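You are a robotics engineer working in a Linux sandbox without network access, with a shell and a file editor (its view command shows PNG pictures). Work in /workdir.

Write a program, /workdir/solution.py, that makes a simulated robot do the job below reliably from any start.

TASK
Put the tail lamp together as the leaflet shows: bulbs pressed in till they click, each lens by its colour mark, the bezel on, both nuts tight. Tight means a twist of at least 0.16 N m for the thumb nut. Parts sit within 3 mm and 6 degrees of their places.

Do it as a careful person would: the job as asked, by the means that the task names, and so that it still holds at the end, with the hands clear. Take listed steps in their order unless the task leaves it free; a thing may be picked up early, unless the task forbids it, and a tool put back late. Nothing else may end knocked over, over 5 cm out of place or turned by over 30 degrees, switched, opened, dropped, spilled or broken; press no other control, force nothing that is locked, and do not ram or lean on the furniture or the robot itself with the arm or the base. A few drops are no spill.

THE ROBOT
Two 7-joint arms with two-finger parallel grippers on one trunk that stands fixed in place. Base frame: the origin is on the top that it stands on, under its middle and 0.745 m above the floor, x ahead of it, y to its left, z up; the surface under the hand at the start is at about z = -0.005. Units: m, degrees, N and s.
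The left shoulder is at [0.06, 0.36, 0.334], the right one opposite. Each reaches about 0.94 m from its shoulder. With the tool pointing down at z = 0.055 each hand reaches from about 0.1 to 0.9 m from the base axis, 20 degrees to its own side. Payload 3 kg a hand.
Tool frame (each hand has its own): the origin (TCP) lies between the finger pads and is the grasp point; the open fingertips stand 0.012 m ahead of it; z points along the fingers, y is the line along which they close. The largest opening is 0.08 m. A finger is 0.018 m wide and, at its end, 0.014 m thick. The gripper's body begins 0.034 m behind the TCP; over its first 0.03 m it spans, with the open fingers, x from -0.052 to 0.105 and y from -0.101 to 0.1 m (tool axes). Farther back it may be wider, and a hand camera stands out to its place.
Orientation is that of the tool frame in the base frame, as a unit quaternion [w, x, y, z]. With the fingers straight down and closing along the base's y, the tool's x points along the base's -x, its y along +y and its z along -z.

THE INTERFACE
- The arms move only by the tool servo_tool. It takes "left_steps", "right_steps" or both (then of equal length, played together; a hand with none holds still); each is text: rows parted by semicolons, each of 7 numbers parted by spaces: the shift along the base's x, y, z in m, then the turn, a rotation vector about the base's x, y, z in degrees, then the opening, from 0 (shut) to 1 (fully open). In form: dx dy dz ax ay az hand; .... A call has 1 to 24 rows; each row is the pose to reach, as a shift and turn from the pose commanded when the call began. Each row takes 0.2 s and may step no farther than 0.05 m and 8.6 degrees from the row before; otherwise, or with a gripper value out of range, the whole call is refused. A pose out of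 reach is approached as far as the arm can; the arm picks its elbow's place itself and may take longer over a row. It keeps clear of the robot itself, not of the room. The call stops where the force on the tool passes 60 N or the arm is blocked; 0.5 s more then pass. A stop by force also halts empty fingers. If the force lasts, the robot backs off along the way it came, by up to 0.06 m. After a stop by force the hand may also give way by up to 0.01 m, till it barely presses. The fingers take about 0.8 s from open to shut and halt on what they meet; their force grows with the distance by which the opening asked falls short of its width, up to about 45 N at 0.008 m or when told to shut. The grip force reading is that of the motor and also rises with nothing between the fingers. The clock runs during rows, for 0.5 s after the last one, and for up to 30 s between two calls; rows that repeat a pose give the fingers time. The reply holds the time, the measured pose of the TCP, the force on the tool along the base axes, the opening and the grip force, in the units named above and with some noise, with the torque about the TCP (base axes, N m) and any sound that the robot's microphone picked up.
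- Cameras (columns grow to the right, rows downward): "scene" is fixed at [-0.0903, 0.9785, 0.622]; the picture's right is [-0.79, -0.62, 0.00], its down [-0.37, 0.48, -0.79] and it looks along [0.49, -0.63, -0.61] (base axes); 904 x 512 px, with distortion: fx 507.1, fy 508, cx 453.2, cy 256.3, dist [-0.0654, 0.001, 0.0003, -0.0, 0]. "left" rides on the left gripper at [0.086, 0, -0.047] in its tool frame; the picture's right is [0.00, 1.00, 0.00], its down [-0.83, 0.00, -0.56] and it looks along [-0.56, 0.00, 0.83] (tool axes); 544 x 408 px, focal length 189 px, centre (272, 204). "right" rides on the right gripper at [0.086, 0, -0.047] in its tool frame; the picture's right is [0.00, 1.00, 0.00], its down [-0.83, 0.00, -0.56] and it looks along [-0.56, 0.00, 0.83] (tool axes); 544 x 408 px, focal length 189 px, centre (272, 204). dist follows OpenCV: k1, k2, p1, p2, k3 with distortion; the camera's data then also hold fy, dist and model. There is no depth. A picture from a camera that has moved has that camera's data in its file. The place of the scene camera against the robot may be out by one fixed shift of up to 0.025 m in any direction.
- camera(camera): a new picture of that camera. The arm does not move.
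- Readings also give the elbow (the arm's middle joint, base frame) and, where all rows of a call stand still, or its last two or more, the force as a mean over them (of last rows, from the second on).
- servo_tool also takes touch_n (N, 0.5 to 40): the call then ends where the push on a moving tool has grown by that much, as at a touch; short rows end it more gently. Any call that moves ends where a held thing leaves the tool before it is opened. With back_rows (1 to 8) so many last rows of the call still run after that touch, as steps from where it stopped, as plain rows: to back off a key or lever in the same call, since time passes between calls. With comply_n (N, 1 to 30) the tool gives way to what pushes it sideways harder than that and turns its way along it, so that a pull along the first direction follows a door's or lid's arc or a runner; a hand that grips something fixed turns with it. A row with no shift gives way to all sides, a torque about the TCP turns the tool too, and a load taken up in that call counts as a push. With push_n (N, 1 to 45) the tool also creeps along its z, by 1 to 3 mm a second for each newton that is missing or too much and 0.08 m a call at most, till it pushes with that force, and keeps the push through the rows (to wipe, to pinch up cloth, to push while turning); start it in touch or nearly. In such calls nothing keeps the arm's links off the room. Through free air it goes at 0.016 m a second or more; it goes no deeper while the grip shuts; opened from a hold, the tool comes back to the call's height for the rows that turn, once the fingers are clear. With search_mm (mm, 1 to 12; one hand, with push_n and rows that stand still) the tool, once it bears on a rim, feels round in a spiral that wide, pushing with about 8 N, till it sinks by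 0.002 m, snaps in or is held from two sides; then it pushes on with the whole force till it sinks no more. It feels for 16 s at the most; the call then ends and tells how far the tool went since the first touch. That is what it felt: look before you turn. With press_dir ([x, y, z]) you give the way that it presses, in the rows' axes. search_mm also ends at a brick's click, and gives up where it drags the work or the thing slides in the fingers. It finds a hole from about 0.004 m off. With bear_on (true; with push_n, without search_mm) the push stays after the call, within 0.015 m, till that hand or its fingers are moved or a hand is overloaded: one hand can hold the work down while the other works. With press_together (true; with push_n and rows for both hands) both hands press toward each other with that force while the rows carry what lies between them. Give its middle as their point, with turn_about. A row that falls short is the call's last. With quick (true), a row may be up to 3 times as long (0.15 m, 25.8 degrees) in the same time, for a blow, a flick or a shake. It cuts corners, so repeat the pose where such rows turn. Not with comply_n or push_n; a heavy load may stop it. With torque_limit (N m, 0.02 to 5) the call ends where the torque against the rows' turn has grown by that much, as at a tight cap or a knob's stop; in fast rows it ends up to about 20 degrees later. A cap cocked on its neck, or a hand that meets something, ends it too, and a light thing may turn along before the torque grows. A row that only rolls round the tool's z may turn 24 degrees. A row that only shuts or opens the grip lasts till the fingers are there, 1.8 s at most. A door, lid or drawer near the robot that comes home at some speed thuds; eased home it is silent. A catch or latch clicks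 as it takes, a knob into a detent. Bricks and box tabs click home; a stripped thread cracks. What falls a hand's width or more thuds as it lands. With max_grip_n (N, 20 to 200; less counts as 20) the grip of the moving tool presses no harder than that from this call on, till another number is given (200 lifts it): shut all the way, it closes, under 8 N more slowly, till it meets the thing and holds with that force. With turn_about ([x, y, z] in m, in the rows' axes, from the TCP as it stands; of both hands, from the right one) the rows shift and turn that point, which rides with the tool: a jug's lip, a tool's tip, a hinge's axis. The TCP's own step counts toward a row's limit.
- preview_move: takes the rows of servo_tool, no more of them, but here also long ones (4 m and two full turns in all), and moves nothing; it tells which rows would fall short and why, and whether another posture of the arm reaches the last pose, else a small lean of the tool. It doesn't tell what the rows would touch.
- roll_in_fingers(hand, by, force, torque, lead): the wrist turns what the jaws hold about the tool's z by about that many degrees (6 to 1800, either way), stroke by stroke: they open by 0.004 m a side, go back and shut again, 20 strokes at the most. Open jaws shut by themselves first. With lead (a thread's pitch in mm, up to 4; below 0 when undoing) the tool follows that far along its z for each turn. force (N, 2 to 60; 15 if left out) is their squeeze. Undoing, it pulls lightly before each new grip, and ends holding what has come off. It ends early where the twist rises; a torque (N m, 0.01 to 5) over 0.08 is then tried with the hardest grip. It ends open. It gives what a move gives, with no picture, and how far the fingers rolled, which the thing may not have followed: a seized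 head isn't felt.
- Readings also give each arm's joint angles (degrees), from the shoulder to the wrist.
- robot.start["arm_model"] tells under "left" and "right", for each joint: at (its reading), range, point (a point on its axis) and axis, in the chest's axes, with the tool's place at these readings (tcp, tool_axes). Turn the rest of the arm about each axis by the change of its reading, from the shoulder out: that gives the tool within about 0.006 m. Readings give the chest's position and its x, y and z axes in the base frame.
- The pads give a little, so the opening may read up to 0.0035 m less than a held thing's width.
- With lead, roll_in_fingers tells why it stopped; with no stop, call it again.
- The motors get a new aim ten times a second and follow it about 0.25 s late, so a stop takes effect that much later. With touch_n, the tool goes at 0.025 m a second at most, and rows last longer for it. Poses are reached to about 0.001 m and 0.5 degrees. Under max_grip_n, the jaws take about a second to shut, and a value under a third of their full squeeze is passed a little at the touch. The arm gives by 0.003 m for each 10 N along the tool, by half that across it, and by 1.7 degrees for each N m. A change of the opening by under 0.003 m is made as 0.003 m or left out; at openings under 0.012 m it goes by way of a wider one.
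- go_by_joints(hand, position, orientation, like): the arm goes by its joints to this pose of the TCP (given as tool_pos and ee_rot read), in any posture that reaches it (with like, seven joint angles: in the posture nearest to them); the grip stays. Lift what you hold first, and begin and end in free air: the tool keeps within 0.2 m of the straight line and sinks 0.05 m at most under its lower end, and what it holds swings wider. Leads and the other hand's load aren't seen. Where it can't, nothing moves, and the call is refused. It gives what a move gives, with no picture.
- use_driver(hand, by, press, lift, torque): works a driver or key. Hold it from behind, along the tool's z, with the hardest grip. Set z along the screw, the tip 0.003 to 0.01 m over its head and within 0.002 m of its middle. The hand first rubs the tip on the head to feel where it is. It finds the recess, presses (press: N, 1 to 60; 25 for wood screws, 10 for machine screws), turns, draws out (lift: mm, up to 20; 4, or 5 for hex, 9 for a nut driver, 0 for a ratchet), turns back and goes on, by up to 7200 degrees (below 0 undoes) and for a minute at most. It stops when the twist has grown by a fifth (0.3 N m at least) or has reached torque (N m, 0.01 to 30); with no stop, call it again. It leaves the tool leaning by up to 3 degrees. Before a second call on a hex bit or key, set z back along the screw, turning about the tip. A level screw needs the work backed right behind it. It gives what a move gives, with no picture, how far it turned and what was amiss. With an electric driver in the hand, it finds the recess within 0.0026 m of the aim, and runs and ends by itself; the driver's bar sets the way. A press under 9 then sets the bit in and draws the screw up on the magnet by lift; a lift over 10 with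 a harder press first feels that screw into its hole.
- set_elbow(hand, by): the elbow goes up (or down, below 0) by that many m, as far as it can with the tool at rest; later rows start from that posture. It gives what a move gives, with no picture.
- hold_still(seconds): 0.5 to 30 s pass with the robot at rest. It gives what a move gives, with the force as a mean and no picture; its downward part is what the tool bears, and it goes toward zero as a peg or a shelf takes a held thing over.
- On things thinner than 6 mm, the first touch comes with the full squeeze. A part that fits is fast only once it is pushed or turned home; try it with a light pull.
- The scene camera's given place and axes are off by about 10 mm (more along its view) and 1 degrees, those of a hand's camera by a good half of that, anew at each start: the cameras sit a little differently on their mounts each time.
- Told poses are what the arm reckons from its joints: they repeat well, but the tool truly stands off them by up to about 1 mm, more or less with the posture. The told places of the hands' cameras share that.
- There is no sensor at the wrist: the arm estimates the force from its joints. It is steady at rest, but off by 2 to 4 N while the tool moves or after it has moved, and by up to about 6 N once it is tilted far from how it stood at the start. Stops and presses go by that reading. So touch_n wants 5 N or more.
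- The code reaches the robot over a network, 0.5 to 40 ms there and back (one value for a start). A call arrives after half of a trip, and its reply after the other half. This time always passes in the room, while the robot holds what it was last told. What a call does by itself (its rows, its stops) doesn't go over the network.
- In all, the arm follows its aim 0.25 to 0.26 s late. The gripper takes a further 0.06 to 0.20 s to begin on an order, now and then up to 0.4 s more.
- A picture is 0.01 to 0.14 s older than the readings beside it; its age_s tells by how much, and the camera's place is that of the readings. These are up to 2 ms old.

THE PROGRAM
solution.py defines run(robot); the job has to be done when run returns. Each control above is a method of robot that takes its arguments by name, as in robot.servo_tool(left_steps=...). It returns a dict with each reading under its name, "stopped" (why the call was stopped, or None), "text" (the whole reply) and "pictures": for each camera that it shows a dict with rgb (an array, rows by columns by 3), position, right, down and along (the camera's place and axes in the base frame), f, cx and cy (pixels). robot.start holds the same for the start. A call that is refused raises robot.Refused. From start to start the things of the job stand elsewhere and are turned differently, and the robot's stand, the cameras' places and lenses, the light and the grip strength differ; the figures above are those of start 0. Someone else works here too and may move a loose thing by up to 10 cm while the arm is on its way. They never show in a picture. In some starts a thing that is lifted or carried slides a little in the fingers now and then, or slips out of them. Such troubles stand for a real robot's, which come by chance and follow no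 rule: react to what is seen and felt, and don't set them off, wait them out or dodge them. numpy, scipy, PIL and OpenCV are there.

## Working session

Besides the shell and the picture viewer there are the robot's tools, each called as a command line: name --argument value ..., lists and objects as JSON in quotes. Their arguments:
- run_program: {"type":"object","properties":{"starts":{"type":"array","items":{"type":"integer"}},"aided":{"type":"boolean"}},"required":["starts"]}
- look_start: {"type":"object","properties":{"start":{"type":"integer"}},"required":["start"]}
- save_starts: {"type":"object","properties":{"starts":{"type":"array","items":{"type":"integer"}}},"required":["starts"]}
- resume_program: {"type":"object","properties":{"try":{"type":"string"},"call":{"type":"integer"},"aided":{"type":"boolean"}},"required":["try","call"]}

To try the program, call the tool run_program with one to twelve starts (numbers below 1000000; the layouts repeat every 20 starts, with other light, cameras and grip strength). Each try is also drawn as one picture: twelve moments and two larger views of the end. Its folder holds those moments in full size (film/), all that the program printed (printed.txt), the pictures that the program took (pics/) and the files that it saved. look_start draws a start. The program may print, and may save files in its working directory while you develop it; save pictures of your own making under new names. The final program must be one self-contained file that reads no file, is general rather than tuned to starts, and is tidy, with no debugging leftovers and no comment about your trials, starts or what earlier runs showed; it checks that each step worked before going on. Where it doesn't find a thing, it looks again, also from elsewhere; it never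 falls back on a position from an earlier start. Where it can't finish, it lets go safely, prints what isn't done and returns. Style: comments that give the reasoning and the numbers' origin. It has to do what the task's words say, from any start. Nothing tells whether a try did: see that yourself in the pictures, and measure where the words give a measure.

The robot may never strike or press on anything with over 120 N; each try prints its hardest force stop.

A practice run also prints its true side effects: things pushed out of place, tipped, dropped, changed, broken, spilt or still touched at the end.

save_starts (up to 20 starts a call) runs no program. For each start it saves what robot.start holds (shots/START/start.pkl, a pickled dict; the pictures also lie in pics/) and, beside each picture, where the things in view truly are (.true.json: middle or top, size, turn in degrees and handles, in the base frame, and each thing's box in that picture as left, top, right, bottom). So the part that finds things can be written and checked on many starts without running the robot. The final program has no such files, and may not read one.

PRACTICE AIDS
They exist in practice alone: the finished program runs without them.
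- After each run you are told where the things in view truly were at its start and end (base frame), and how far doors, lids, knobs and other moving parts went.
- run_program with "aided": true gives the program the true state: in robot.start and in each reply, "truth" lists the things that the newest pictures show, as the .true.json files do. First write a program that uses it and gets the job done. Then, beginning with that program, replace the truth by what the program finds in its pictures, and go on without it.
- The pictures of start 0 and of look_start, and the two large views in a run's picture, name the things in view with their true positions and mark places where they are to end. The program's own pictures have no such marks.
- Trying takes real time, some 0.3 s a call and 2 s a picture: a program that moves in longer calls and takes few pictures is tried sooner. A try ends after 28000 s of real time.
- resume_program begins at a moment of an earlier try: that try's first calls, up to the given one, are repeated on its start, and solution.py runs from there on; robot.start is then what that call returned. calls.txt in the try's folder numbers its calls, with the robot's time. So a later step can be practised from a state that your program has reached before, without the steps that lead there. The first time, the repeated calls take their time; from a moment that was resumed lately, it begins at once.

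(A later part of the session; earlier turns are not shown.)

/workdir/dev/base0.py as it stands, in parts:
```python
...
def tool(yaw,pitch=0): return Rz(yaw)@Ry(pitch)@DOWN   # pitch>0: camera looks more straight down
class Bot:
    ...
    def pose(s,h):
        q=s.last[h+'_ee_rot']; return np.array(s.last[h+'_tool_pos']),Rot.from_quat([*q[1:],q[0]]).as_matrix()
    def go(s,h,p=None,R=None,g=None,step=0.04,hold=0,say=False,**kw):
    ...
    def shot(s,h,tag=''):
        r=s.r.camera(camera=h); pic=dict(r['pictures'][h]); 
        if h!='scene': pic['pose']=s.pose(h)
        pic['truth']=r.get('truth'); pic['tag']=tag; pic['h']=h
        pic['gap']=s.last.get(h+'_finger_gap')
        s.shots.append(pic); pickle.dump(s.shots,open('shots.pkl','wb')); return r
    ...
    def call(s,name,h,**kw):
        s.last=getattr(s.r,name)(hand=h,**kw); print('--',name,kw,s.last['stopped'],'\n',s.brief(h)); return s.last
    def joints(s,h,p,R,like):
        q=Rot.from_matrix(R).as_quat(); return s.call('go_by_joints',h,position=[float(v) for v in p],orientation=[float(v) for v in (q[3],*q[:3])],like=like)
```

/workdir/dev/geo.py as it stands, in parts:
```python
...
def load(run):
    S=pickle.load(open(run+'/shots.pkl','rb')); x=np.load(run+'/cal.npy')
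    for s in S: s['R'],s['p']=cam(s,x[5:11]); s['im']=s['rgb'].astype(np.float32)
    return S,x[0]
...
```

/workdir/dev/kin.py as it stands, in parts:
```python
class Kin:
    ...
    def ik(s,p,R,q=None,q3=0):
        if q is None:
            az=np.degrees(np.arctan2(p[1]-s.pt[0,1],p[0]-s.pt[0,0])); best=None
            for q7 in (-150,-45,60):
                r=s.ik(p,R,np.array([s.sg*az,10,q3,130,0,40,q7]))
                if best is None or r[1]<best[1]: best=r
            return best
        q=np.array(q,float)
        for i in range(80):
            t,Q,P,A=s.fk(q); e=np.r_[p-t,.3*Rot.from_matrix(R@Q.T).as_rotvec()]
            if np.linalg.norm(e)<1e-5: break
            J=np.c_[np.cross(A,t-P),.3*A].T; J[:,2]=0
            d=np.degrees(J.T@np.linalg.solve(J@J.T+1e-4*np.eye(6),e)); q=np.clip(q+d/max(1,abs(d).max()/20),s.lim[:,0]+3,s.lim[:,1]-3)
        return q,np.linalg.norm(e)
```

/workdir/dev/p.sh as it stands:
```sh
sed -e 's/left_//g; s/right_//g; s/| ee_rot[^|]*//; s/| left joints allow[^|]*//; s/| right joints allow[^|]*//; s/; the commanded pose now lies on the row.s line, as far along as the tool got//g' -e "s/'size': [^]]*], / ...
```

```bash
cd /workdir; bash dev/p.sh runs/006_start5/log.txt | cut -c1-420
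```

```text
-- go_by_joints {'position': [0.343, -0.086, 0.13], 'orientation': [0.0, 0.01745240643728351, 0.9998476951563913, 0.0], 'like': [57.6, 15.6, 0.0, 131.9, 0.0, 32.5, 55.6]} None 
 t: 7.0 | pos: [0.343, -0.0864, 0.1299] | force: [-0.1, 0.0, 2.1] | torque: [0.0, 0.17, 0.02] | gap: 0.0801 | force: 0.1 | joint angles: [56.0, 15.5, 1.6, 131.9, -1.0, 32.5, 56.2]
 t: 11.3 | pos: [0.3433, -0.0861, 0.0157] | force: [0.9, 0.5, 2.9] | mean force: [0.83, 0.46, 3.04] | torque: [-0.05, 0.13, 0.01] | gap: 0.0583 | force: 32.8 | joint angles: [56.3, 31.9, 1.1, 129.1, -2.1, 19.0, 57.0] 
 t: 12.8 | pos: [0.3428, -0.0853, 0.1305] | force: [0.6, 0.0, 0.0] | mean force: [0.45, 0.25, 0.23] | torque: [-0.04, 0.15, 0.03] | gap: 0.0583 | force: 32.1 | joint angles: [55.4, 15.4, 2.2, 132.1, -1.2, 32.5, 56.3] 
-- go_by_joints {'position': [0.328, 0.159, 0.1303], 'orientation': [0.0, -0.3826834323650898, 0.9238795325112867, 0.0], 'like': [36.9, -10.6, 0.0, 167.9, 0.0, 22.7, 81.9]} None 
 t: 14.6 | pos: [0.3279, 0.1588, 0.1306] | force: [0.6, 0.5, 0.4] | torque: [-0.02, 0.2, -0.14] | gap: 0.0583 | force: 31.5 | joint angles: [36.5, -10.7, 0.5, 167.9, 0.7, 22.8, 81.1]
    [0.3277, 0.1592, 0.1301] [-0.001, -0.38, 0.925, -0.001] [0.59, 0.63, 0.1] [36.5, -10.6, 0.4, 167.9, 0.8, 22.7, 80.9]
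    [0.3277, 0.1592, 0.1301] [-0.001, -0.38, 0.925, -0.001] [0.56, 0.64, 0.09] [36.5, -10.6, 0.4, 167.9, 0.8, 22.7, 80.9]
    [0.3277, 0.1592, 0.1301] [-0.001, -0.38, 0.925, -0.001] [0.58, 0.63, 0.06] [36.5, -10.6, 0.4, 167.9, 0.8, 22.7, 80.9]
 t: 19.4 | pos: [0.3282, 0.1592, 0.0451] | force: [0.1, 0.2, -0.4] | torque: [-0.14, 0.06, -0.08] | gap: 0.0583 | force: 31.9 | joint angles: [37.7, 10.5, -1.0, 165.5, -1.2, 4.3, 83.2] 
    [0.3282, 0.1591, 0.0455] [0.001, -0.385, 0.923, 0.003] [0.36, -0.02, -0.62] [37.7, 10.4, -1.0, 165.5, -1.1, 4.3, 83.2]
    [0.3281, 0.1591, 0.0455] [0.001, -0.385, 0.923, 0.003] [0.35, -0.03, -0.6] [37.7, 10.4, -1.0, 165.5, -1.1, 4.3, 83.2]
    [0.3282, 0.1591, 0.0455] [0.001, -0.385, 0.923, 0.003] [0.38, 0.0, -0.61] [37.7, 10.4, -1.0, 165.5, -1.1, 4.3, 83.2]
+x [0.3281, 0.1591, 0.0455]
+x [0.3289, 0.1584, 0.0451]
+x [0.3289, 0.1584, 0.0452]
-x [0.3289, 0.1584, 0.0452]
-x [0.3289, 0.1584, 0.0452]
-x [0.3289, 0.1584, 0.0452]
0 [0.3289, 0.1584, 0.0452] [37.7, 10.5, -1.0, 165.3, -1.1, 4.4, 83.2]
0 [0.3289, 0.1584, 0.0452] [37.7, 10.5, -1.0, 165.3, -1.1, 4.4, 83.2]
0 [0.3289, 0.1584, 0.0452] [37.7, 10.5, -1.0, 165.3, -1.1, 4.4, 83.2]
 t: 31.9 | pos: [0.3283, 0.159, 0.0239] | force: [0.5, 0.0, 0.7] | torque: [-0.09, 0.02, -0.08] | gap: 0.0583 | force: 31.9 | joint angles: [37.1, 16.0, -0.4, 164.3, -0.9, -0.4, 82.8] | stopped in row 8 (left hand): the force on the tool changed by as much as was asked
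 t: 32.9 | pos: [0.3279, 0.1594, 0.0236] | force: [0.1, 0.2, 0.9] | mean force: [0.34, 0.04, 1.1] | torque: [-0.05, 0.21, -0.03] | gap: 0.0684 | force: 0.0 | joint angles: [37.1, 16.0, -0.4, 164.4, -0.9, -0.6, 82.8] 
[{'chrome bezel', [0.328, 0.159, 0.018], 'yaw': 45.0, 'tilt': 0}]
-- go_by_joints {'position': [0.321, -0.16, 0.13], 'orientation': [0.0, 0.7071067811865475, 0.7071067811865477, 0.0], 'like': [63.4, 22.5, 0.0, 120.5, 0.0, 36.9, -26.7]} None 
 t: 37.5 | pos: [0.3207, -0.1599, 0.1297] | force: [1.3, 0.6, 0.7] | torque: [-0.16, 0.36, -0.15] | gap: 0.0684 | force: 0.1 | joint angles: [63.8, 22.5, -0.5, 120.6, -0.1, 36.9, -26.5]
 t: 41.2 | pos: [0.3208, -0.1598, 0.0144] | force: [-0.2, 0.2, 0.7] | mean force: [-0.17, 0.17, 0.63] | torque: [-0.03, 0.09, -0.02] | gap: 0.0229 | force: 31.7 | joint angles: [63.0, 37.3, 0.3, 117.8, -0.9, 24.8, -25.8] 
 t: 42.7 | pos: [0.3203, -0.1602, 0.1298] | force: [-0.3, 0.3, 0.5] | mean force: [-0.24, 0.53, 0.93] | torque: [-0.09, 0.1, -0.19] | gap: 0.0227 | force: 31.9 | joint angles: [64.2, 22.5, -0.7, 120.6, 0.1, 36.9, -26.6] 
-- go_by_joints {'position': [0.40436753236814715, 0.23536753236814717, 0.1303], 'orientation': [0.0, 0.9238795325112867, 0.3826834323650899, 0.0], 'like': [19.9, -5.9, 0.0, 162.4, 0.0, 23.4, -115.1]} None 
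 t: 45.5 | pos: [0.4041, 0.2357, 0.1309] | force: [1.1, -0.8, 1.0] | torque: [0.08, 0.16, -0.05] | gap: 0.0227 | force: 32.5 | joint angles: [19.8, -6.1, 0.1, 162.6, 0.0, 23.3, -114.9]
  fine [-0.0003 -0.0002  0.0009] [0.0004 0.0005 0.    ]
  fine [0.0004 0.0005 0.    ] [-0.0004 -0.0003  0.0004]
t: 48.5 | pos: [0.4048, 0.2357, 0.0529] | force: [0.0, -0.2, 1.1] | torque: [-0.08, 0.14, -0.13] | gap: 0.0227 | force: 32.2 | joint angles: [19.5, 11.1, 0.3, 160.5, -0.1, 8.6, -115.0] 
 t: 50.4 | pos: [0.4045, 0.2355, 0.0434] | force: [0.2, 0.3, 2.0] | torque: [-0.09, 0.12, -0.01] | gap: 0.0224 | force: 31.8 | joint angles: [19.4, 13.3, 0.3, 160.2, -0.2, 6.8, -114.9] | stopped in row 7 (left hand): the force on the tool changed by as much as was asked
[{'thumb nut', [0.365, 0.451, 0.008], 'yaw': -96.0, 'tilt': 0}, {'thumb nut', [0.404, 0.236, 0.037], 'yaw': -146.0, 'tilt': 0}]
-- roll_in_fingers {'by': 720, 'force': 15, 'torque': 0.2, 'lead': 1} None 
 t: 99.4 | pos: [0.4037, 0.2359, 0.0419] | force: [-0.6, 0.2, 1.4] | mean force: [-0.54, 0.23, 1.28] | torque: [0.0, 0.01, -0.13] | gap: 0.0356 | force: 0.0 | joint angles: [-6.7, 15.0, 19.1, 158.8, -28.1, 8.7, -95.5] | fingers rolled: 720.0 | strokes: 6
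[{'lamp body', [0.328, 0.159, 0.014], 'yaw': -134.0, 'tilt': 0}, {'thumb nut', [0.365, 0.451, 0.008], 'yaw': -96.0, 'tilt': 0}, {'thumb nut', [0.403, 0.236, 0.035], 'yaw': -150.0, 'tilt': 0}]
-- roll_in_fingers {'by': 720, 'force': 15, 'torque': 0.2, 'lead': 1} None 
 t: 148.6 | pos: [0.4022, 0.2372, 0.0394] | force: [1.2, -0.8, -0.2] | mean force: [1.17, -0.63, -0.22] | torque: [0.1, 0.25, -0.12] | gap: 0.0356 | force: 0.1 | joint angles: [-16.0, 16.9, 25.9, 157.7, -37.4, 10.3, -89.5] | fingers rolled: 720.0 | strokes: 6
[{'lamp body', [0.327, 0.16, 0.014], 'yaw': -134.0, 'tilt': 0}, {'thumb nut', [0.365, 0.451, 0.008], 'yaw': -96.0, 'tilt': 0}, {'thumb nut', [0.402, 0.237, 0.033], 'yaw': -150.0, 'tilt': 0}]
-- roll_in_fingers {'by': 720, 'force': 15, 'torque': 0.2, 'lead': 1} the twist at the wrist rose to the torque asked for 
 t: 212.3 | pos: [0.4011, 0.2393, 0.0372] | force: [1.5, 0.0, 2.0] | mean force: [1.26, 0.15, 1.87] | torque: [-0.1, 0.26, -0.21] | gap: 0.0354 | force: 0.2 | joint angles: [-16.3, 17.4, 25.3, 157.9, -39.3, 9.4, -77.9] | fingers rolled: 683.0 | strokes: 8 | stopped: the twist at the wrist rose to the torque asked for
[{'lamp body', [0.326, 0.16, 0.014], 'yaw': -133.0, 'tilt': 0}, {'thumb nut', [0.365, 0.451, 0.008], 'yaw': -96.0, 'tilt': 0}, {'thumb nut', [0.401, 0.239, 0.031], 'yaw': -140.0, 'tilt': 0}]
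-- roll_in_fingers {'by': 720, 'force': 15, 'torque': 0.2, 'lead': 1} the twist at the wrist rose to the torque asked for 
 t: 259.2 | pos: [0.4005, 0.2397, 0.0386] | force: [-0.4, 1.3, 1.3] | mean force: [-0.35, 1.15, 1.12] | torque: [-0.17, 0.07, -0.12] | gap: 0.0356 | force: 0.1 | joint angles: [-0.2, 14.9, 13.0, 159.7, -26.1, 6.7, -32.9] | fingers rolled: 119.0 | strokes: 7 | stopped: the twist at the wrist rose to the torque asked for
[{'lamp body', [0.326, 0.16, 0.014], 'yaw': -133.0, 'tilt': 0}, {'thumb nut', [0.365, 0.451, 0.008], 'yaw': -96.0, 'tilt': 0}, {'thumb nut', [0.4, 0.239, 0.031], 'yaw': -140.0, 'tilt': 0}]
```

```bash
cd /workdir; tail -12 runs/006_start5/calls.txt | tr '\n' ';'; cat > dev/ex5.py <<'E'
import sys,time
def run(robot):
    sys.stdout=open('log.txt','w',buffering=1)
    b=Bot(robot); L='left'; b.grip[L]=.45
    def tr(r): print([(t['name'],t['centre'],t['yaw']) for t in r['truth'] if ('nut' in t['name'] and t['centre'][1]<.3) or 'body' in t['name']])
    b.go(L,g=0,max_grip_n=200,say=True)
    for k in range(8):
        b.last=robot.servo_tool(left_steps='0 0 0 0 0 -1.5 0;0 0 0 0 0 -1.5 0'); print(b.last['left_torque'],b.last['left_wrist_force'],b.last['left_joint angles'],b.last.get('heard')); tr(b.shot(L))
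    b.go(L,g=.45,say=True)
    for tq in (.3,.5):
        b.call('roll_in_fingers',L,by=60,force=15,torque=tq,lead=1); tr(b.shot(L,'rolled'))
E
cat dev/base0.py dev/kin.py dev/ex5.py > solution.py
```

```text
42 48.5 s servo_tool;43 48.5 s camera;44 50.4 s servo_tool;45 50.4 s camera;46 99.4 s roll_in_fingers;47 99.4 s camera;48 148.6 s roll_in_fingers;49 148.7 s camera;50 212.3 s roll_in_fingers;51 212.3 s camera;52 259.2 s roll_in_fingers;53 259.3 s camera;
```

resume_program --try "runs/006_start5" --call 50 --aided true

```text
start 5: the program ran to its end; ended at 236 s after 22 calls; force stops 0; side effects: none; picture: runs/007_start5/film.png
truly, at the start (base frame, m): lamp body middle [0.328, 0.159, 0.014], turned -135.0 degrees; orange lens middle [0.461, 0.455, 0.023], turned -96.0 degrees; red lens middle [0.477, 0.624, 0.023], turned -96.0 degrees; white lens middle [0.479, 0.538, 0.023], turned -96.0 degrees; chrome bezel middle [0.343, -0.086, 0.01], turned -2.0 degrees; pearl bulb middle [0.399, 0.661, 0.01], turned 160.0 degrees; pearl bulb middle [0.366, 0.555, 0.01], turned -10.0 degrees; pearl bulb middle [0.371, 0.514, 0.02], turned -96.0 degrees; thumb nut middle [0.365, 0.451, 0.008], turned -96.0 degrees; thumb nut middle [0.321, -0.16, 0.008], turned -92.0 degrees; tail lamp leaflet middle [0.637, 0.154, 0.128], turned -94.0 degrees; black parts tray middle [0.429, 0.543, 0.002], turned -96.0 degrees; black parts tray middle [0.342, -0.116, 0.002], turned -92.0 degrees
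truly, at the end (base frame, m): lamp body middle [0.326, 0.16, 0.014], turned -133.0 degrees; chrome bezel middle [0.326, 0.161, 0.018], turned 46.0 degrees; pearl bulb middle [0.399, 0.661, 0.01], turned 160.0 degrees; pearl bulb middle [0.366, 0.555, 0.01], turned -10.0 degrees; pearl bulb middle [0.371, 0.514, 0.02], turned -96.0 degrees; thumb nut middle [0.365, 0.451, 0.008], turned -96.0 degrees; thumb nut middle [0.401, 0.239, 0.031], turned -142.0 degrees; tail lamp leaflet middle [0.637, 0.154, 0.128], turned -94.0 degrees; black parts tray middle [0.429, 0.543, 0.002], turned -96.0 degrees; red t-shirt middle [0.31, -0.363, 0.024], its own corners (two of the hem, then the upper outer ends) [[0.331, -0.376, 0.001], [0.303, -0.359, 0.052], [0.211, -0.352, 0.0], [0.406, -0.369, 0.0]], the middle of its top edge [0.227, -0.268, 0.003], 23% lying open; shallow basket middle [0.313, -0.35, 0.02], turned -6.0 degrees; black parts tray middle [0.342, -0.116, 0.002], turned -92.0 degrees
```

```bash
cd /workdir; bash dev/p.sh runs/007*/log.txt | cut -c1-420
```

```text
 t: 213.2 | pos: [0.4011, 0.2394, 0.0373] | force: [0.9, 0.1, 3.3] | mean force: [1.32, 0.13, 2.12] | torque: [-0.01, 0.33, -0.22] | gap: 0.0224 | force: 31.5 | joint angles: [-16.2, 17.4, 25.2, 157.9, -39.4, 9.3, -77.8] 
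[0.02, 0.2, -0.04] [2.3, -0.7, 1.7] [-16.2, 17.4, 25.1, 157.9, -39.7, 9.2, -78.2] None
[('lamp body', [0.326, 0.16, 0.014], -133.0), ('thumb nut', [0.401, 0.239, 0.031], -140.0)]
[0.05, 0.23, 0.04] [1.8, -0.6, 2.4] [-16.5, 17.4, 25.4, 157.8, -40.1, 9.6, -79.4] None
[('lamp body', [0.326, 0.16, 0.014], -133.0), ('thumb nut', [0.401, 0.239, 0.031], -140.0)]
[0.05, 0.08, -0.01] [0.4, -0.3, 2.2] [-16.8, 17.5, 25.7, 157.7, -40.6, 9.7, -80.7] None
[('lamp body', [0.326, 0.16, 0.014], -133.0), ('thumb nut', [0.401, 0.239, 0.031], -141.0)]
[0.13, 0.04, 0.16] [2.3, 1.7, 2.5] [-16.9, 17.5, 25.7, 157.7, -41.0, 9.7, -81.5] None
[('lamp body', [0.326, 0.16, 0.014], -133.0), ('thumb nut', [0.401, 0.239, 0.031], -141.0)]
[-0.03, 0.16, 0.06] [0.5, -0.2, 1.9] [-17.3, 17.6, 26.0, 157.6, -41.6, 9.7, -83.1] None
[('lamp body', [0.326, 0.16, 0.014], -133.0), ('thumb nut', [0.401, 0.239, 0.031], -142.0)]
[0.12, 0.06, 0.05] [0.4, 0.1, 1.7] [-17.7, 17.6, 26.5, 157.5, -41.6, 10.3, -84.2] None
[('lamp body', [0.326, 0.16, 0.014], -133.0), ('thumb nut', [0.401, 0.239, 0.031], -142.0)]
[-0.03, 0.16, 0.03] [0.4, -0.5, 1.2] [-18.6, 17.8, 27.3, 157.5, -41.5, 10.3, -86.2] None
[('lamp body', [0.326, 0.16, 0.014], -133.0), ('thumb nut', [0.401, 0.239, 0.031], -142.0)]
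[0.05, 0.07, 0.13] [0.4, -0.1, 1.8] [-18.8, 17.8, 27.4, 157.4, -41.8, 10.3, -87.2] None
[('lamp body', [0.326, 0.16, 0.014], -133.0), ('thumb nut', [0.401, 0.239, 0.031], -142.0)]
 t: 221.9 | pos: [0.4012, 0.2393, 0.0373] | force: [0.3, -0.2, 1.6] | mean force: [0.44, -0.15, 1.57] | torque: [-0.05, 0.12, -0.09] | gap: 0.0359 | force: 0.0 | joint angles: [-18.9, 17.8, 27.5, 157.4, -42.0, 10.4, -87.5] 
-- roll_in_fingers {'by': 60, 'force': 15, 'torque': 0.3, 'lead': 1} None 
 t: 229.2 | pos: [0.4011, 0.2389, 0.0375] | force: [-0.2, -0.2, 0.6] | mean force: [-0.12, -0.63, 0.58] | torque: [0.01, 0.07, -0.01] | gap: 0.0361 | force: 0.0 | joint angles: [-31.5, 21.1, 37.9, 155.7, -54.3, 14.7, -138.7] | fingers rolled: 60.0 | strokes: 1
[('lamp body', [0.326, 0.16, 0.014], -133.0), ('thumb nut', [0.401, 0.239, 0.031], -142.0)]
-- roll_in_fingers {'by': 60, 'force': 15, 'torque': 0.5, 'lead': 1} None 
 t: 235.6 | pos: [0.4007, 0.2392, 0.0378] | force: [0.6, -0.4, 1.3] | mean force: [0.74, -0.36, 1.12] | torque: [0.02, 0.28, -0.02] | gap: 0.0361 | force: 0.0 | joint angles: [-42.6, 25.5, 47.1, 154.5, -63.6, 19.3, -192.7] | fingers rolled: 60.0 | strokes: 1
[('lamp body', [0.326, 0.16, 0.014], -133.0), ('thumb nut', [0.401, 0.239, 0.031], -142.0)]
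```

```bash
cd /workdir; cat > dev/ex5.py <<'E'
import sys,time
def run(robot):
    sys.stdout=open('log.txt','w',buffering=1)
    b=Bot(robot); L='left'; b.grip[L]=.45
    def tr(r): print([(t['name'],t['centre'],t['yaw']) for t in r['truth'] if ('nut' in t['name'] and t['centre'][1]<.3) or 'body' in t['name']])
    def tq(tag,n=8):
        v=[]
        for i in range(n): b.last=robot.hold_still(seconds=.5); v.append(b.last['left_torque'][2])
        print(tag,v,np.mean(v).round(3),b.last['left_finger_force'],b.last['left_finger_gap'],b.last['left_joint angles'][6])
    def turn(a,n=2,**kw):
        b.last=robot.servo_tool(left_steps=';'.join(f'0 0 0 0 0 {a*i/n} {b.grip[L]}' for i in range(1,n+1)),**kw); print('turn',a,b.last['stopped'],b.last.get('heard'))
    turn(40,6); tq('free ccw'); turn(-8); tq('free cw'); turn(-8); tq('free cw')
    b.go(L,g=0,max_grip_n=200,say=True); tq('shut')
    for k in range(3): turn(-8); tq('cw'); tr(b.shot(L))
    b.go(L,g=.45); turn(30,6); turn(-5); b.go(L,g=0,hold=4);
    for lim in (.1,.16,.2,.25,.3,.4):
        b.go(L,g=.45); turn(20,6); turn(-5); b.go(L,g=0,hold=4); q=b.last['left_joint angles']
        turn(-20,20,torque_limit=lim); print(lim,np.round(np.array(b.last['left_joint angles'])-q,1)); tr(b.shot(L))
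E
cat dev/base0.py dev/kin.py dev/ex5.py > solution.py
```

```text
(no output)
```

resume_program --try "runs/006_start5" --call 50 --aided true

```text
start 5: the program ran to its end; ended at 336 s after 106 calls; force stops 0; side effects: lamp nut1 is still touched; picture: runs/008_start5/film.png
truly, at the start (base frame, m): lamp body middle [0.328, 0.159, 0.014], turned -135.0 degrees; orange lens middle [0.461, 0.455, 0.023], turned -96.0 degrees; red lens middle [0.477, 0.624, 0.023], turned -96.0 degrees; white lens middle [0.479, 0.538, 0.023], turned -96.0 degrees; chrome bezel middle [0.343, -0.086, 0.01], turned -2.0 degrees; pearl bulb middle [0.399, 0.661, 0.01], turned 160.0 degrees; pearl bulb middle [0.366, 0.555, 0.01], turned -10.0 degrees; pearl bulb middle [0.371, 0.514, 0.02], turned -96.0 degrees; thumb nut middle [0.365, 0.451, 0.008], turned -96.0 degrees; thumb nut middle [0.321, -0.16, 0.008], turned -92.0 degrees; tail lamp leaflet middle [0.637, 0.154, 0.128], turned -94.0 degrees; black parts tray middle [0.429, 0.543, 0.002], turned -96.0 degrees; black parts tray middle [0.342, -0.116, 0.002], turned -92.0 degrees
truly, at the end (base frame, m): lamp body middle [0.327, 0.161, 0.014], turned -133.0 degrees; red lens middle [0.477, 0.624, 0.023], turned -96.0 degrees; white lens middle [0.479, 0.538, 0.023], turned -96.0 degrees; chrome bezel middle [0.326, 0.161, 0.018], turned 46.0 degrees; pearl bulb middle [0.399, 0.661, 0.01], turned 160.0 degrees; pearl bulb middle [0.366, 0.555, 0.01], turned -10.0 degrees; pearl bulb middle [0.371, 0.514, 0.02], turned -96.0 degrees; thumb nut middle [0.365, 0.451, 0.008], turned -96.0 degrees; thumb nut middle [0.401, 0.239, 0.031], turned -141.0 degrees; tail lamp leaflet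 middle [0.637, 0.154, 0.128], turned -94.0 degrees; black parts tray middle [0.429, 0.543, 0.002], turned -96.0 degrees; red t-shirt middle [0.31, -0.363, 0.024], its own corners (two of the hem, then the upper outer ends) [[0.331, -0.376, 0.001], [0.303, -0.359, 0.052], [0.211, -0.352, 0.0], [0.406, -0.369, 0.0]], the middle of its top edge [0.227, -0.268, 0.003], 23% lying open; shallow basket middle [0.313, -0.35, 0.02], turned -6.0 degrees; black parts tray middle [0.342, -0.116, 0.002], turned -92.0 degrees
```

```bash
cd /workdir; bash dev/p.sh runs/008*/log.txt | cut -c1-220 | grep -v -e 'turn .* None None'
```

```text
free ccw [-0.1, -0.09, -0.07, -0.1, -0.1, -0.08, -0.1, -0.08] -0.09 0.0 0.0354 -45.2
free cw [-0.13, -0.14, -0.14, -0.14, -0.16, -0.14, -0.13, -0.14] -0.14 0.0 0.0354 -51.6
free cw [-0.09, -0.08, -0.07, -0.06, -0.06, -0.06, -0.08, -0.07] -0.071 0.0 0.0354 -57.9
 t: 241.4 | pos: [0.401, 0.2388, 0.0367] | force: [0.0, 0.5, 1.6] | mean force: [0.14, 0.65, 1.69] | torque: [-0.02, 0.28, 0.02] | gap: 0.0227 | force: 32.0 | joint angles: [-9.9, 16.5, 20.2, 158.7, -33.5, 7.4, -57.7] 
shut [0.06, 0.06, 0.1, 0.09, 0.1, 0.09, 0.1, 0.1] 0.088 31.7 0.0227 -57.5
cw [-0.16, -0.21, -0.19, -0.2, -0.2, -0.23, -0.17, -0.2] -0.195 32.3 0.0229 -63.4
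[('lamp body', [0.326, 0.16, 0.014], -133.0), ('thumb nut', [0.401, 0.239, 0.031], -140.0)]
cw [-0.22, -0.32, -0.24, -0.29, -0.24, -0.3, -0.22, -0.32] -0.269 31.7 0.0227 -70.8
[('lamp body', [0.326, 0.16, 0.014], -133.0), ('thumb nut', [0.401, 0.239, 0.031], -140.0)]
cw [-0.05, -0.04, -0.06, -0.06, -0.1, -0.04, -0.08, -0.11] -0.068 31.9 0.0224 -77.2
[('lamp body', [0.326, 0.16, 0.014], -133.0), ('thumb nut', [0.401, 0.239, 0.031], -140.0)]
turn -20 stopped in row 3 (left hand): the torque grew by the amount asked; the commanded pose is now the measured one None
0.1 [ 0.3  0.  -0.5  0.  -1.  -0.2 -0.6]
[('lamp body', [0.326, 0.16, 0.014], -133.0), ('thumb nut', [0.401, 0.239, 0.031], -140.0)]
turn -20 stopped in row 2 (left hand): the torque grew by the amount asked; the commanded pose is now the measured one None
0.16 [ 0.1  0.  -0.1  0.   0.   0.   0.1]
[('lamp body', [0.326, 0.16, 0.014], -133.0), ('thumb nut', [0.401, 0.239, 0.031], -140.0)]
turn -20 stopped in row 11 (left hand): the torque grew by the amount asked; the commanded pose is now the measured one None
0.2 [-3.2  0.2  2.3 -0.4 -3.1  0.6 -7.5]
[('lamp body', [0.326, 0.16, 0.014], -133.0), ('thumb nut', [0.401, 0.239, 0.031], -140.0)]
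turn -20 stopped in row 15 (left hand): the torque grew by the amount asked; the commanded pose is now the measured one None
0.25 [ -4.6   0.3   3.2  -0.5  -4.7   0.8 -10.9]
[('lamp body', [0.327, 0.161, 0.014], -133.0), ('thumb nut', [0.401, 0.239, 0.031], -140.0)]
turn -20 stopped in row 19 (left hand): the torque grew by the amount asked; the commanded pose is now the measured one None
0.3 [ -5.7   0.4   4.1  -0.7  -5.9   1.1 -13.9]
[('lamp body', [0.327, 0.161, 0.014], -133.0), ('thumb nut', [0.401, 0.239, 0.031], -140.0)]
0.4 [ -6.4   0.4   4.7  -0.7  -6.1   1.2 -15.3]
[('lamp body', [0.327, 0.161, 0.014], -133.0), ('thumb nut', [0.401, 0.239, 0.031], -141.0)]
```

```bash
cd /workdir; cat > dev/ex5.py <<'E'
import sys,time
def run(robot):
    sys.stdout=open('log.txt','w',buffering=1)
    b=Bot(robot); L='left'; b.grip[L]=.45
    def tr(r): print([(t['name'],t['centre'],t['yaw']) for t in r['truth'] if ('nut' in t['name'] and t['centre'][1]<.3) or 'body' in t['name']])
    def turn(a,n=2,**kw):
        b.last=robot.servo_tool(left_steps=';'.join(f'0 0 0 0 0 {a*i/n} {b.grip[L]}' for i in range(1,n+1)),**kw)
        if kw: print('turn',a,n,kw,(b.last['stopped'] or '')[:18],b.last.get('heard'),b.last['left_torque'],b.last['left_finger_gap'],b.last['left_finger_force'])
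    turn(100,6)
    for lim in (.15,.15,.2,.2,.3,.3): turn(-20,20,torque_limit=lim)
    turn(100,6)
    for n,lim in ((20,.3),(20,.4),(20,.6),(5,.4),(5,.6),(5,1)):
        b.go(L,g=.45); turn(20,3); turn(-5); b.go(L,g=0,hold=4,max_grip_n=200)
        turn(-60,n,torque_limit=lim); tr(b.shot(L))
    b.go(L,g=.45)
    b.call('roll_in_fingers',L,by=120,force=60,torque=1.0,lead=1); tr(b.shot(L,'rolled'))
E
cat dev/base0.py dev/kin.py dev/ex5.py > solution.py
```

```text
(no output)
```

resume_program --try "runs/006_start5" --call 50 --aided true

```text
start 5: the program ran to its end; ended at 313 s after 47 calls; force stops 0; side effects: none; picture: runs/009_start5/film.png
truly, at the start (base frame, m): lamp body middle [0.328, 0.159, 0.014], turned -135.0 degrees; orange lens middle [0.461, 0.455, 0.023], turned -96.0 degrees; red lens middle [0.477, 0.624, 0.023], turned -96.0 degrees; white lens middle [0.479, 0.538, 0.023], turned -96.0 degrees; chrome bezel middle [0.343, -0.086, 0.01], turned -2.0 degrees; pearl bulb middle [0.399, 0.661, 0.01], turned 160.0 degrees; pearl bulb middle [0.366, 0.555, 0.01], turned -10.0 degrees; pearl bulb middle [0.371, 0.514, 0.02], turned -96.0 degrees; thumb nut middle [0.365, 0.451, 0.008], turned -96.0 degrees; thumb nut middle [0.321, -0.16, 0.008], turned -92.0 degrees; tail lamp leaflet middle [0.637, 0.154, 0.128], turned -94.0 degrees; black parts tray middle [0.429, 0.543, 0.002], turned -96.0 degrees; black parts tray middle [0.342, -0.116, 0.002], turned -92.0 degrees
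truly, at the end (base frame, m): lamp body middle [0.327, 0.161, 0.014], turned -134.0 degrees; orange lens middle [0.461, 0.455, 0.023], turned -96.0 degrees; white lens middle [0.479, 0.538, 0.023], turned -96.0 degrees; chrome bezel middle [0.326, 0.161, 0.018], turned 46.0 degrees; pearl bulb middle [0.399, 0.661, 0.01], turned 160.0 degrees; pearl bulb middle [0.366, 0.555, 0.01], turned -10.0 degrees; pearl bulb middle [0.371, 0.514, 0.02], turned -96.0 degrees; thumb nut middle [0.365, 0.451, 0.008], turned -96.0 degrees; thumb nut middle [0.401, 0.239, 0.031], turned -145.0 degrees; tail lamp leaflet middle [0.637, 0.154, 0.128], turned -94.0 degrees; black parts tray middle [0.429, 0.543, 0.002], turned -96.0 degrees; red t-shirt middle [0.31, -0.363, 0.024], its own corners (two of the hem, then the upper outer ends) [[0.331, -0.376, 0.001], [0.303, -0.359, 0.052], [0.211, -0.352, 0.0], [0.406, -0.369, 0.0]], the middle of its top edge [0.227, -0.268, 0.003], 23% lying open; shallow basket middle [0.313, -0.35, 0.02], turned -6.0 degrees; black parts tray middle [0.342, -0.116, 0.002], turned -92.0 degrees
```

```bash
cd /workdir; bash dev/p.sh runs/009*/log.txt | cut -c1-420 
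```

```text
turn -20 20 {'torque_limit': 0.15}  None [0.06, 0.17, -0.18] 0.0354 0.0
turn -20 20 {'torque_limit': 0.15} stopped in row 5 ( None [0.06, 0.12, -0.02] 0.0354 0.0
turn -20 20 {'torque_limit': 0.2}  None [-0.12, 0.16, -0.06] 0.0354 0.1
turn -20 20 {'torque_limit': 0.2}  None [-0.05, 0.28, -0.08] 0.0354 0.0
turn -20 20 {'torque_limit': 0.3}  None [-0.09, 0.24, -0.1] 0.0354 0.0
turn -20 20 {'torque_limit': 0.3}  None [0.04, 0.21, -0.01] 0.0354 0.2
turn -60 20 {'torque_limit': 0.3} stopped in row 10  None [-0.04, -0.05, -0.09] 0.0224 31.6
[('lamp body', [0.326, 0.16, 0.014], -133.0), ('thumb nut', [0.401, 0.239, 0.031], -141.0)]
turn -60 20 {'torque_limit': 0.4} stopped in row 16  None [-0.05, 0.02, -0.11] 0.0224 31.8
[('lamp body', [0.327, 0.161, 0.014], -133.0), ('thumb nut', [0.401, 0.239, 0.031], -142.0)]
turn -60 20 {'torque_limit': 0.6}  None [0.06, 0.24, -0.12] 0.0229 31.9
[('lamp body', [0.326, 0.16, 0.014], -133.0), ('thumb nut', [0.401, 0.239, 0.031], -143.0)]
turn -60 5 {'torque_limit': 0.4}  None [0.0, 0.13, 0.12] 0.0224 31.9
[('lamp body', [0.327, 0.16, 0.014], -134.0), ('thumb nut', [0.401, 0.239, 0.031], -144.0)]
turn -60 5 {'torque_limit': 0.6}  None [-0.2, 0.06, 0.03] 0.0231 31.7
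[('lamp body', [0.327, 0.16, 0.014], -134.0), ('thumb nut', [0.401, 0.239, 0.031], -144.0)]
turn -60 5 {'torque_limit': 1}  None [-0.2, 0.18, -0.12] 0.0224 31.5
[('lamp body', [0.327, 0.16, 0.014], -134.0), ('thumb nut', [0.401, 0.239, 0.031], -144.0)]
-- roll_in_fingers {'by': 120, 'force': 60, 'torque': 1.0, 'lead': 1} None 
 t: 313.3 | pos: [0.4015, 0.2393, 0.037] | force: [0.4, -0.4, 1.8] | mean force: [0.35, -0.27, 1.75] | torque: [0.05, 0.09, -0.11] | gap: 0.0354 | force: 0.1 | joint angles: [-37.7, 23.4, 43.9, 154.4, -62.5, 19.4, -183.4] | fingers rolled: 120.0 | strokes: 2
[('lamp body', [0.327, 0.161, 0.014], -134.0), ('thumb nut', [0.401, 0.239, 0.031], -145.0)]
```

```bash
cd /workdir; cat > dev/reach.py <<'E'
exec(open('dev/base0.py').read()); exec(open('dev/kin.py').read().replace('J[:,2]=0','J[:,4]=0'))
np.set_printoptions(suppress=True,precision=3,linewidth=200)
st=pickle.load(open('shots/0/start.pkl','rb')); K=Kin(st,'left'); K.lim[6]=[-999,999]
for r in (.16,.19,.22,.25,.28,.32):
  for q5 in (0,40,70,100,130,155):
    out=[]
    for z in (.012,.12):
        sols={}
        rs=np.random.RandomState(0)
        for k in range(14):
            q0=np.array([rs.uniform(-120,120),rs.uniform(5,70),rs.uniform(-150,150),160,q5,rs.uniform(-20,80),0])
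            q,e=K.ik(np.array([.06+r,.36,z]),tool(0),q0)
            if e<1e-4 and q[1]>0: sols[tuple(np.round(q[:6]/3))]=q
        out.append([q.round(0).astype(int).tolist() for q in sols.values()])
    if out[0]: print(r,q5,*out)
E
python3 dev/reach.py
```

```text
0.16 155 [[20, 19, -6, 165, 155, 4, 220]] [[-125, 13, 137, 170, 155, -22, -144]]
0.19 130 [[40, 19, -16, 166, 130, 7, -106]] [[-94, 24, 111, 169, 130, -30, -115]]
0.19 155 [[12, 20, 0, 160, 155, 0, 216]] [[-109, 11, 118, 164, 155, -23, 213]]
0.22 130 [[19, 20, -1, 160, 130, 0, -112]] []
0.22 155 [[5, 22, 4, 155, 155, -4, 214]] [[-87, 10, 96, 159, 155, -24, 212]]
0.25 70 [[-35, 28, 48, 168, 70, -22, -60]] []
0.25 130 [[3, 22, 11, 155, 130, -5, -117]] []
0.25 155 [[0, 24, 8, 150, 155, -7, -148]] [[-67, 11, 74, 153, 155, -26, 210]]
0.28 40 [[-9, 19, 19, 169, 40, -9, -31]] []
0.28 70 [[-10, 21, 25, 164, 70, -9, -56]] []
0.28 100 [[87, 42, -59, 162, 100, 36, -66], [-13, 24, 28, 157, 100, -11, -87]] []
0.28 130 [[-7, 25, 20, 149, 130, -11, -120]] []
0.28 155 [[-4, 26, 10, 144, 155, -11, -150]] [[-52, 13, 59, 148, 155, -28, 209]]
0.32 0 [[0, 18, 0, 166, 0, -4, 0]] []
0.32 40 [[4, 19, 6, 163, 40, -3, -30]] [[128, 18, -117, 168, 40, 26, -27]]
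0.32 70 [[24, 21, -8, 158, 70, 3, -54]] [[112, 44, -95, 164, 70, 47, -47]]
0.32 100 [[93, 60, -65, 157, 100, 53, -60], [-39, 39, 50, 147, 100, -29, -97]] []
0.32 130 [[-17, 30, 27, 141, 130, -17, -124]] []
0.32 155 [[-7, 30, 13, 137, 155, -16, -152]] []
```

```bash
cd /workdir; cat > dev/ex6.py <<'E'
import sys,time
def run(robot):
    sys.stdout=open('log.txt','w',buffering=1)
    b=Bot(robot); L='left'; H='right'; K={h:Kin(robot.start,h) for h in (L,H)}
    T=-0.009; o=np.array([0.275,0.348,T]); U=np.array([0,0,1.])
    def J(h,p,R,q=None):
        if q is None: q,e=K[h].ik(np.array(p),R)
        b.joints(h,p,R,[float(v) for v in np.round(q,1)])
    def still(h):
        b.last=robot.hold_still(seconds=1); print('   ',b.last[h+'_tool_pos'],b.last[h+'_mean force'])
    b.go(H,[0.42,0.0,0.25]); J(H,o+U*.12,tool(146)); b.shot(H,'a'); b.go(H,o+U*.03); still(H); b.go(H,o+U*.0215,step=.004); b.shot(H,'b')
    b.go(H,g=0,say=True); b.go(H,o+U*.035,step=.005,say=True); still(H); b.shot(H,'c')
    n=np.array([.30,.19,T]); b.go(H,n+U*.035,tool(195),step=.02); still(H); r=b.shot(H,'d'); print([t for t in r['truth'] if 'body' in t['name']])
    b.go(H,n+U*.018,touch_n=8,step=.003,say=True); b.go(H,g=1,say=True); b.go(H,n+U*.15); b.shot(H,'e'); J(H,[.42,-.3,.25],tool(0))
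    J(L,[.25,.36,.11],tool(90),[0,5,0,164,155,-23,-60]); b.shot(L,'f'); b.go(L,[.25,.36,.012],say=True); b.shot(L,'g'); b.go(L,[.25,.36,.11],say=True)
    b.go(L,[.22,.36,.11],say=True); b.go(L,[.22,.36,.012],say=True); b.shot('scene'); b.go(L,R=tool(0),say=True); b.shot(L,'h'); b.go(L,[.22,.36,.11],say=True); b.go(L,[.34,.15,.11],say=True)
    for p in ([.56,.3,.12],[.34,.15,-.01]):
        print(robot.preview_move(left_steps=' '.join(str(v) for v in np.array(p)-b.pose(L)[0])+' 0 0 0 1')['text'])
E
cat dev/base0.py dev/kin.py dev/ex6.py > solution.py
```

```text
(no output)
```

run_program --starts '[1]' --aided true

```text
start 1: the program crashed; ended at 1 s after 2 calls; force stops 0; side effects: none; picture: runs/010_start1/film.png
truly, at the start (base frame, m): lamp body middle [0.275, 0.348, 0.01], turned 146.0 degrees; orange lens middle [0.341, 0.556, 0.019], turned -83.0 degrees; red lens middle [0.322, 0.725, 0.019], turned -83.0 degrees; white lens middle [0.341, 0.642, 0.019], turned -83.0 degrees; chrome bezel middle [0.375, -0.016, 0.006], turned 8.0 degrees; pearl bulb middle [0.251, 0.719, 0.007], turned -129.0 degrees; pearl bulb middle [0.198, 0.668, 0.007], turned 43.0 degrees; pearl bulb middle [0.18, 0.606, 0.007], turned 54.0 degrees; thumb nut middle [0.248, 0.532, 0.004], turned -83.0 degrees; thumb nut middle [0.365, -0.093, 0.004], turned -82.0 degrees; black parts tray middle [0.379, -0.046, -0.002], turned -82.0 degrees; tail lamp leaflet middle [0.575, 0.305, 0.124], turned -81.0 degrees; black parts tray middle [0.291, 0.636, -0.002], turned -83.0 degrees; red t-shirt middle [0.364, -0.275, 0.02], its own corners (two of the hem, then the upper outer ends) [[0.387, -0.283, -0.003], [0.356, -0.272, 0.048], [0.264, -0.285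, -0.004], [0.459, -0.261, -0.004]], the middle of its top edge [0.263, -0.2, -0.001], 23% lying open; shallow basket middle [0.364, -0.262, 0.016], turned 7.0 degrees
truly, at the end (base frame, m): lamp body middle [0.275, 0.348, 0.01], turned 146.0 degrees; orange lens middle [0.341, 0.556, 0.019], turned -83.0 degrees; red lens middle [0.322, 0.725, 0.019], turned -83.0 degrees; white lens middle [0.341, 0.642, 0.019], turned -83.0 degrees; chrome bezel middle [0.375, -0.016, 0.006], turned 8.0 degrees; pearl bulb middle [0.251, 0.719, 0.007], turned -129.0 degrees; pearl bulb middle [0.198, 0.668, 0.007], turned 43.0 degrees; pearl bulb middle [0.18, 0.606, 0.007], turned 54.0 degrees; thumb nut middle [0.248, 0.532, 0.004], turned -83.0 degrees; thumb nut middle [0.365, -0.093, 0.004], turned -82.0 degrees; black parts tray middle [0.379, -0.046, -0.002], turned -82.0 degrees; red t-shirt middle [0.364, -0.275, 0.02], its own corners (two of the hem, then the upper outer ends) [[0.387, -0.283, -0.003], [0.356, -0.272, 0.048], [0.264, -0.285, -0.004], [0.459, -0.261, -0.004]], the middle of its top edge [0.263, -0.2, -0.001], 23% lying open; shallow basket middle [0.364, -0.262, 0.016], turned 7.0 degrees; tail lamp leaflet middle [0.575, 0.305, 0.124], turned -81.0 degrees; black parts tray middle [0.291, 0.636, -0.002], turned -83.0 degrees
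Traceback (most recent call last):
  File "solution.py", line 84, in run
    b.go(H,[0.42,0.0,0.25]); J(H,o+U*.12,tool(146)); b.shot(H,'a'); b.go(H,o+U*.03); still(H); b.go(H,o+U*.0215,step=.004); b.shot(H,'b')
                             ~^^^^^^^^^^^^^^^^^^^^^
  File "solution.py", line 81, in J
    b.joints(h,p,R,[float(v) for v in np.round(q,1)])
    ~~~~~~~~^^^^^^^^^^^^^^^^^^^^^^^^^^^^^^^^^^^^^^^^^
  File "solution.py", line 49, in joints
    q=Rot.from_matrix(R).as_quat(); return s.call('go_by_joints',h,position=[float(v) for v in p],orientation=[float(v) for v in (q[3],*q[:3])],like=like)
                                           ~~~~~~^^^^^^^^^^^^^^^^^^^^^^^^^^^^^^^^^^^^^^^^^^^^^^^^^^^^^^^^^^^^^^^^^^^^^^^^^^^^^^^^^^^^^^^^^^^^^^^^^^^^^^^^^
  File "solution.py", line 47, in call
    s.last=getattr(s.r,name)(hand=h,**kw); print('--',name,kw,s.last['stopped'],'\n',s.brief(h)); return s.last
           ~~~~~~~~~~~~~~~~~^^^^^^^^^^^^^
Refused: it found no way there; nothing moved
```

```bash
cd /workdir; bash dev/p.sh runs/010*/log.txt | grep -v '^-- go_by' | cut -c1-420 
```

```text
(no output)
```

```bash
cd /workdir; python3 - <<'E'
s=open('dev/ex6.py').read()
s=s.replace("        b.joints(h,p,R,[float(v) for v in np.round(q,1)])","        try: b.joints(h,p,R,[float(v) for v in np.round(q,1)])\n        except robot.Refused as e: print('REFUSED',e,q); b.go(h,p,R,say=True)")
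open('dev/ex6.py','w').write(s)
E
cat dev/base0.py dev/kin.py dev/ex6.py > solution.py
```

```text
(no output)
```

run_program --starts '[1]' --aided true

```text
start 1: the program ran to its end; ended at 35 s after 35 calls; force stops 0; side effects: none; picture: runs/011_start1/film.png
truly, at the start (base frame, m): lamp body middle [0.275, 0.348, 0.01], turned 146.0 degrees; orange lens middle [0.341, 0.556, 0.019], turned -83.0 degrees; red lens middle [0.322, 0.725, 0.019], turned -83.0 degrees; white lens middle [0.341, 0.642, 0.019], turned -83.0 degrees; chrome bezel middle [0.375, -0.016, 0.006], turned 8.0 degrees; pearl bulb middle [0.251, 0.719, 0.007], turned -129.0 degrees; pearl bulb middle [0.198, 0.668, 0.007], turned 43.0 degrees; pearl bulb middle [0.18, 0.606, 0.007], turned 54.0 degrees; thumb nut middle [0.248, 0.532, 0.004], turned -83.0 degrees; thumb nut middle [0.365, -0.093, 0.004], turned -82.0 degrees; black parts tray middle [0.379, -0.046, -0.002], turned -82.0 degrees; tail lamp leaflet middle [0.575, 0.305, 0.124], turned -81.0 degrees; black parts tray middle [0.291, 0.636, -0.002], turned -83.0 degrees; red t-shirt middle [0.364, -0.275, 0.02], its own corners (two of the hem, then the upper outer ends) [[0.387, -0.283, -0.003], [0.356, -0.272, 0.048], [0.264, -0.285, -0.004], [0.459, -0.261, -0.004]], the middle of its top edge [0.263, -0.2, -0.001], 23% lying open; shallow basket middle [0.364, -0.262, 0.016], turned 7.0 degrees
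truly, at the end (base frame, m): lamp body middle [0.299, 0.19, 0.01], turned -165.0 degrees; orange lens middle [0.341, 0.556, 0.019], turned -83.0 degrees; red lens middle [0.322, 0.725, 0.019], turned -83.0 degrees; white lens middle [0.341, 0.642, 0.019], turned -83.0 degrees; chrome bezel middle [0.375, -0.016, 0.006], turned 8.0 degrees; pearl bulb middle [0.251, 0.719, 0.007], turned -129.0 degrees; pearl bulb middle [0.198, 0.668, 0.007], turned 43.0 degrees; pearl bulb middle [0.18, 0.606, 0.007], turned 54.0 degrees; thumb nut middle [0.248, 0.532, 0.004], turned -83.0 degrees; thumb nut middle [0.365, -0.093, 0.004], turned -82.0 degrees; red t-shirt middle [0.364, -0.275, 0.02], its own corners (two of the hem, then the upper outer ends) [[0.387, -0.283, -0.003], [0.356, -0.272, 0.048], [0.264, -0.285, -0.004], [0.459, -0.261, -0.004]], the middle of its top edge [0.263, -0.2, -0.001], 23% lying open; black parts tray middle [0.291, 0.636, -0.002], turned -83.0 degrees; shallow basket middle [0.364, -0.262, 0.016], turned 7.0 degrees; black parts tray middle [0.379, -0.046, -0.002], turned -82.0 degrees
```

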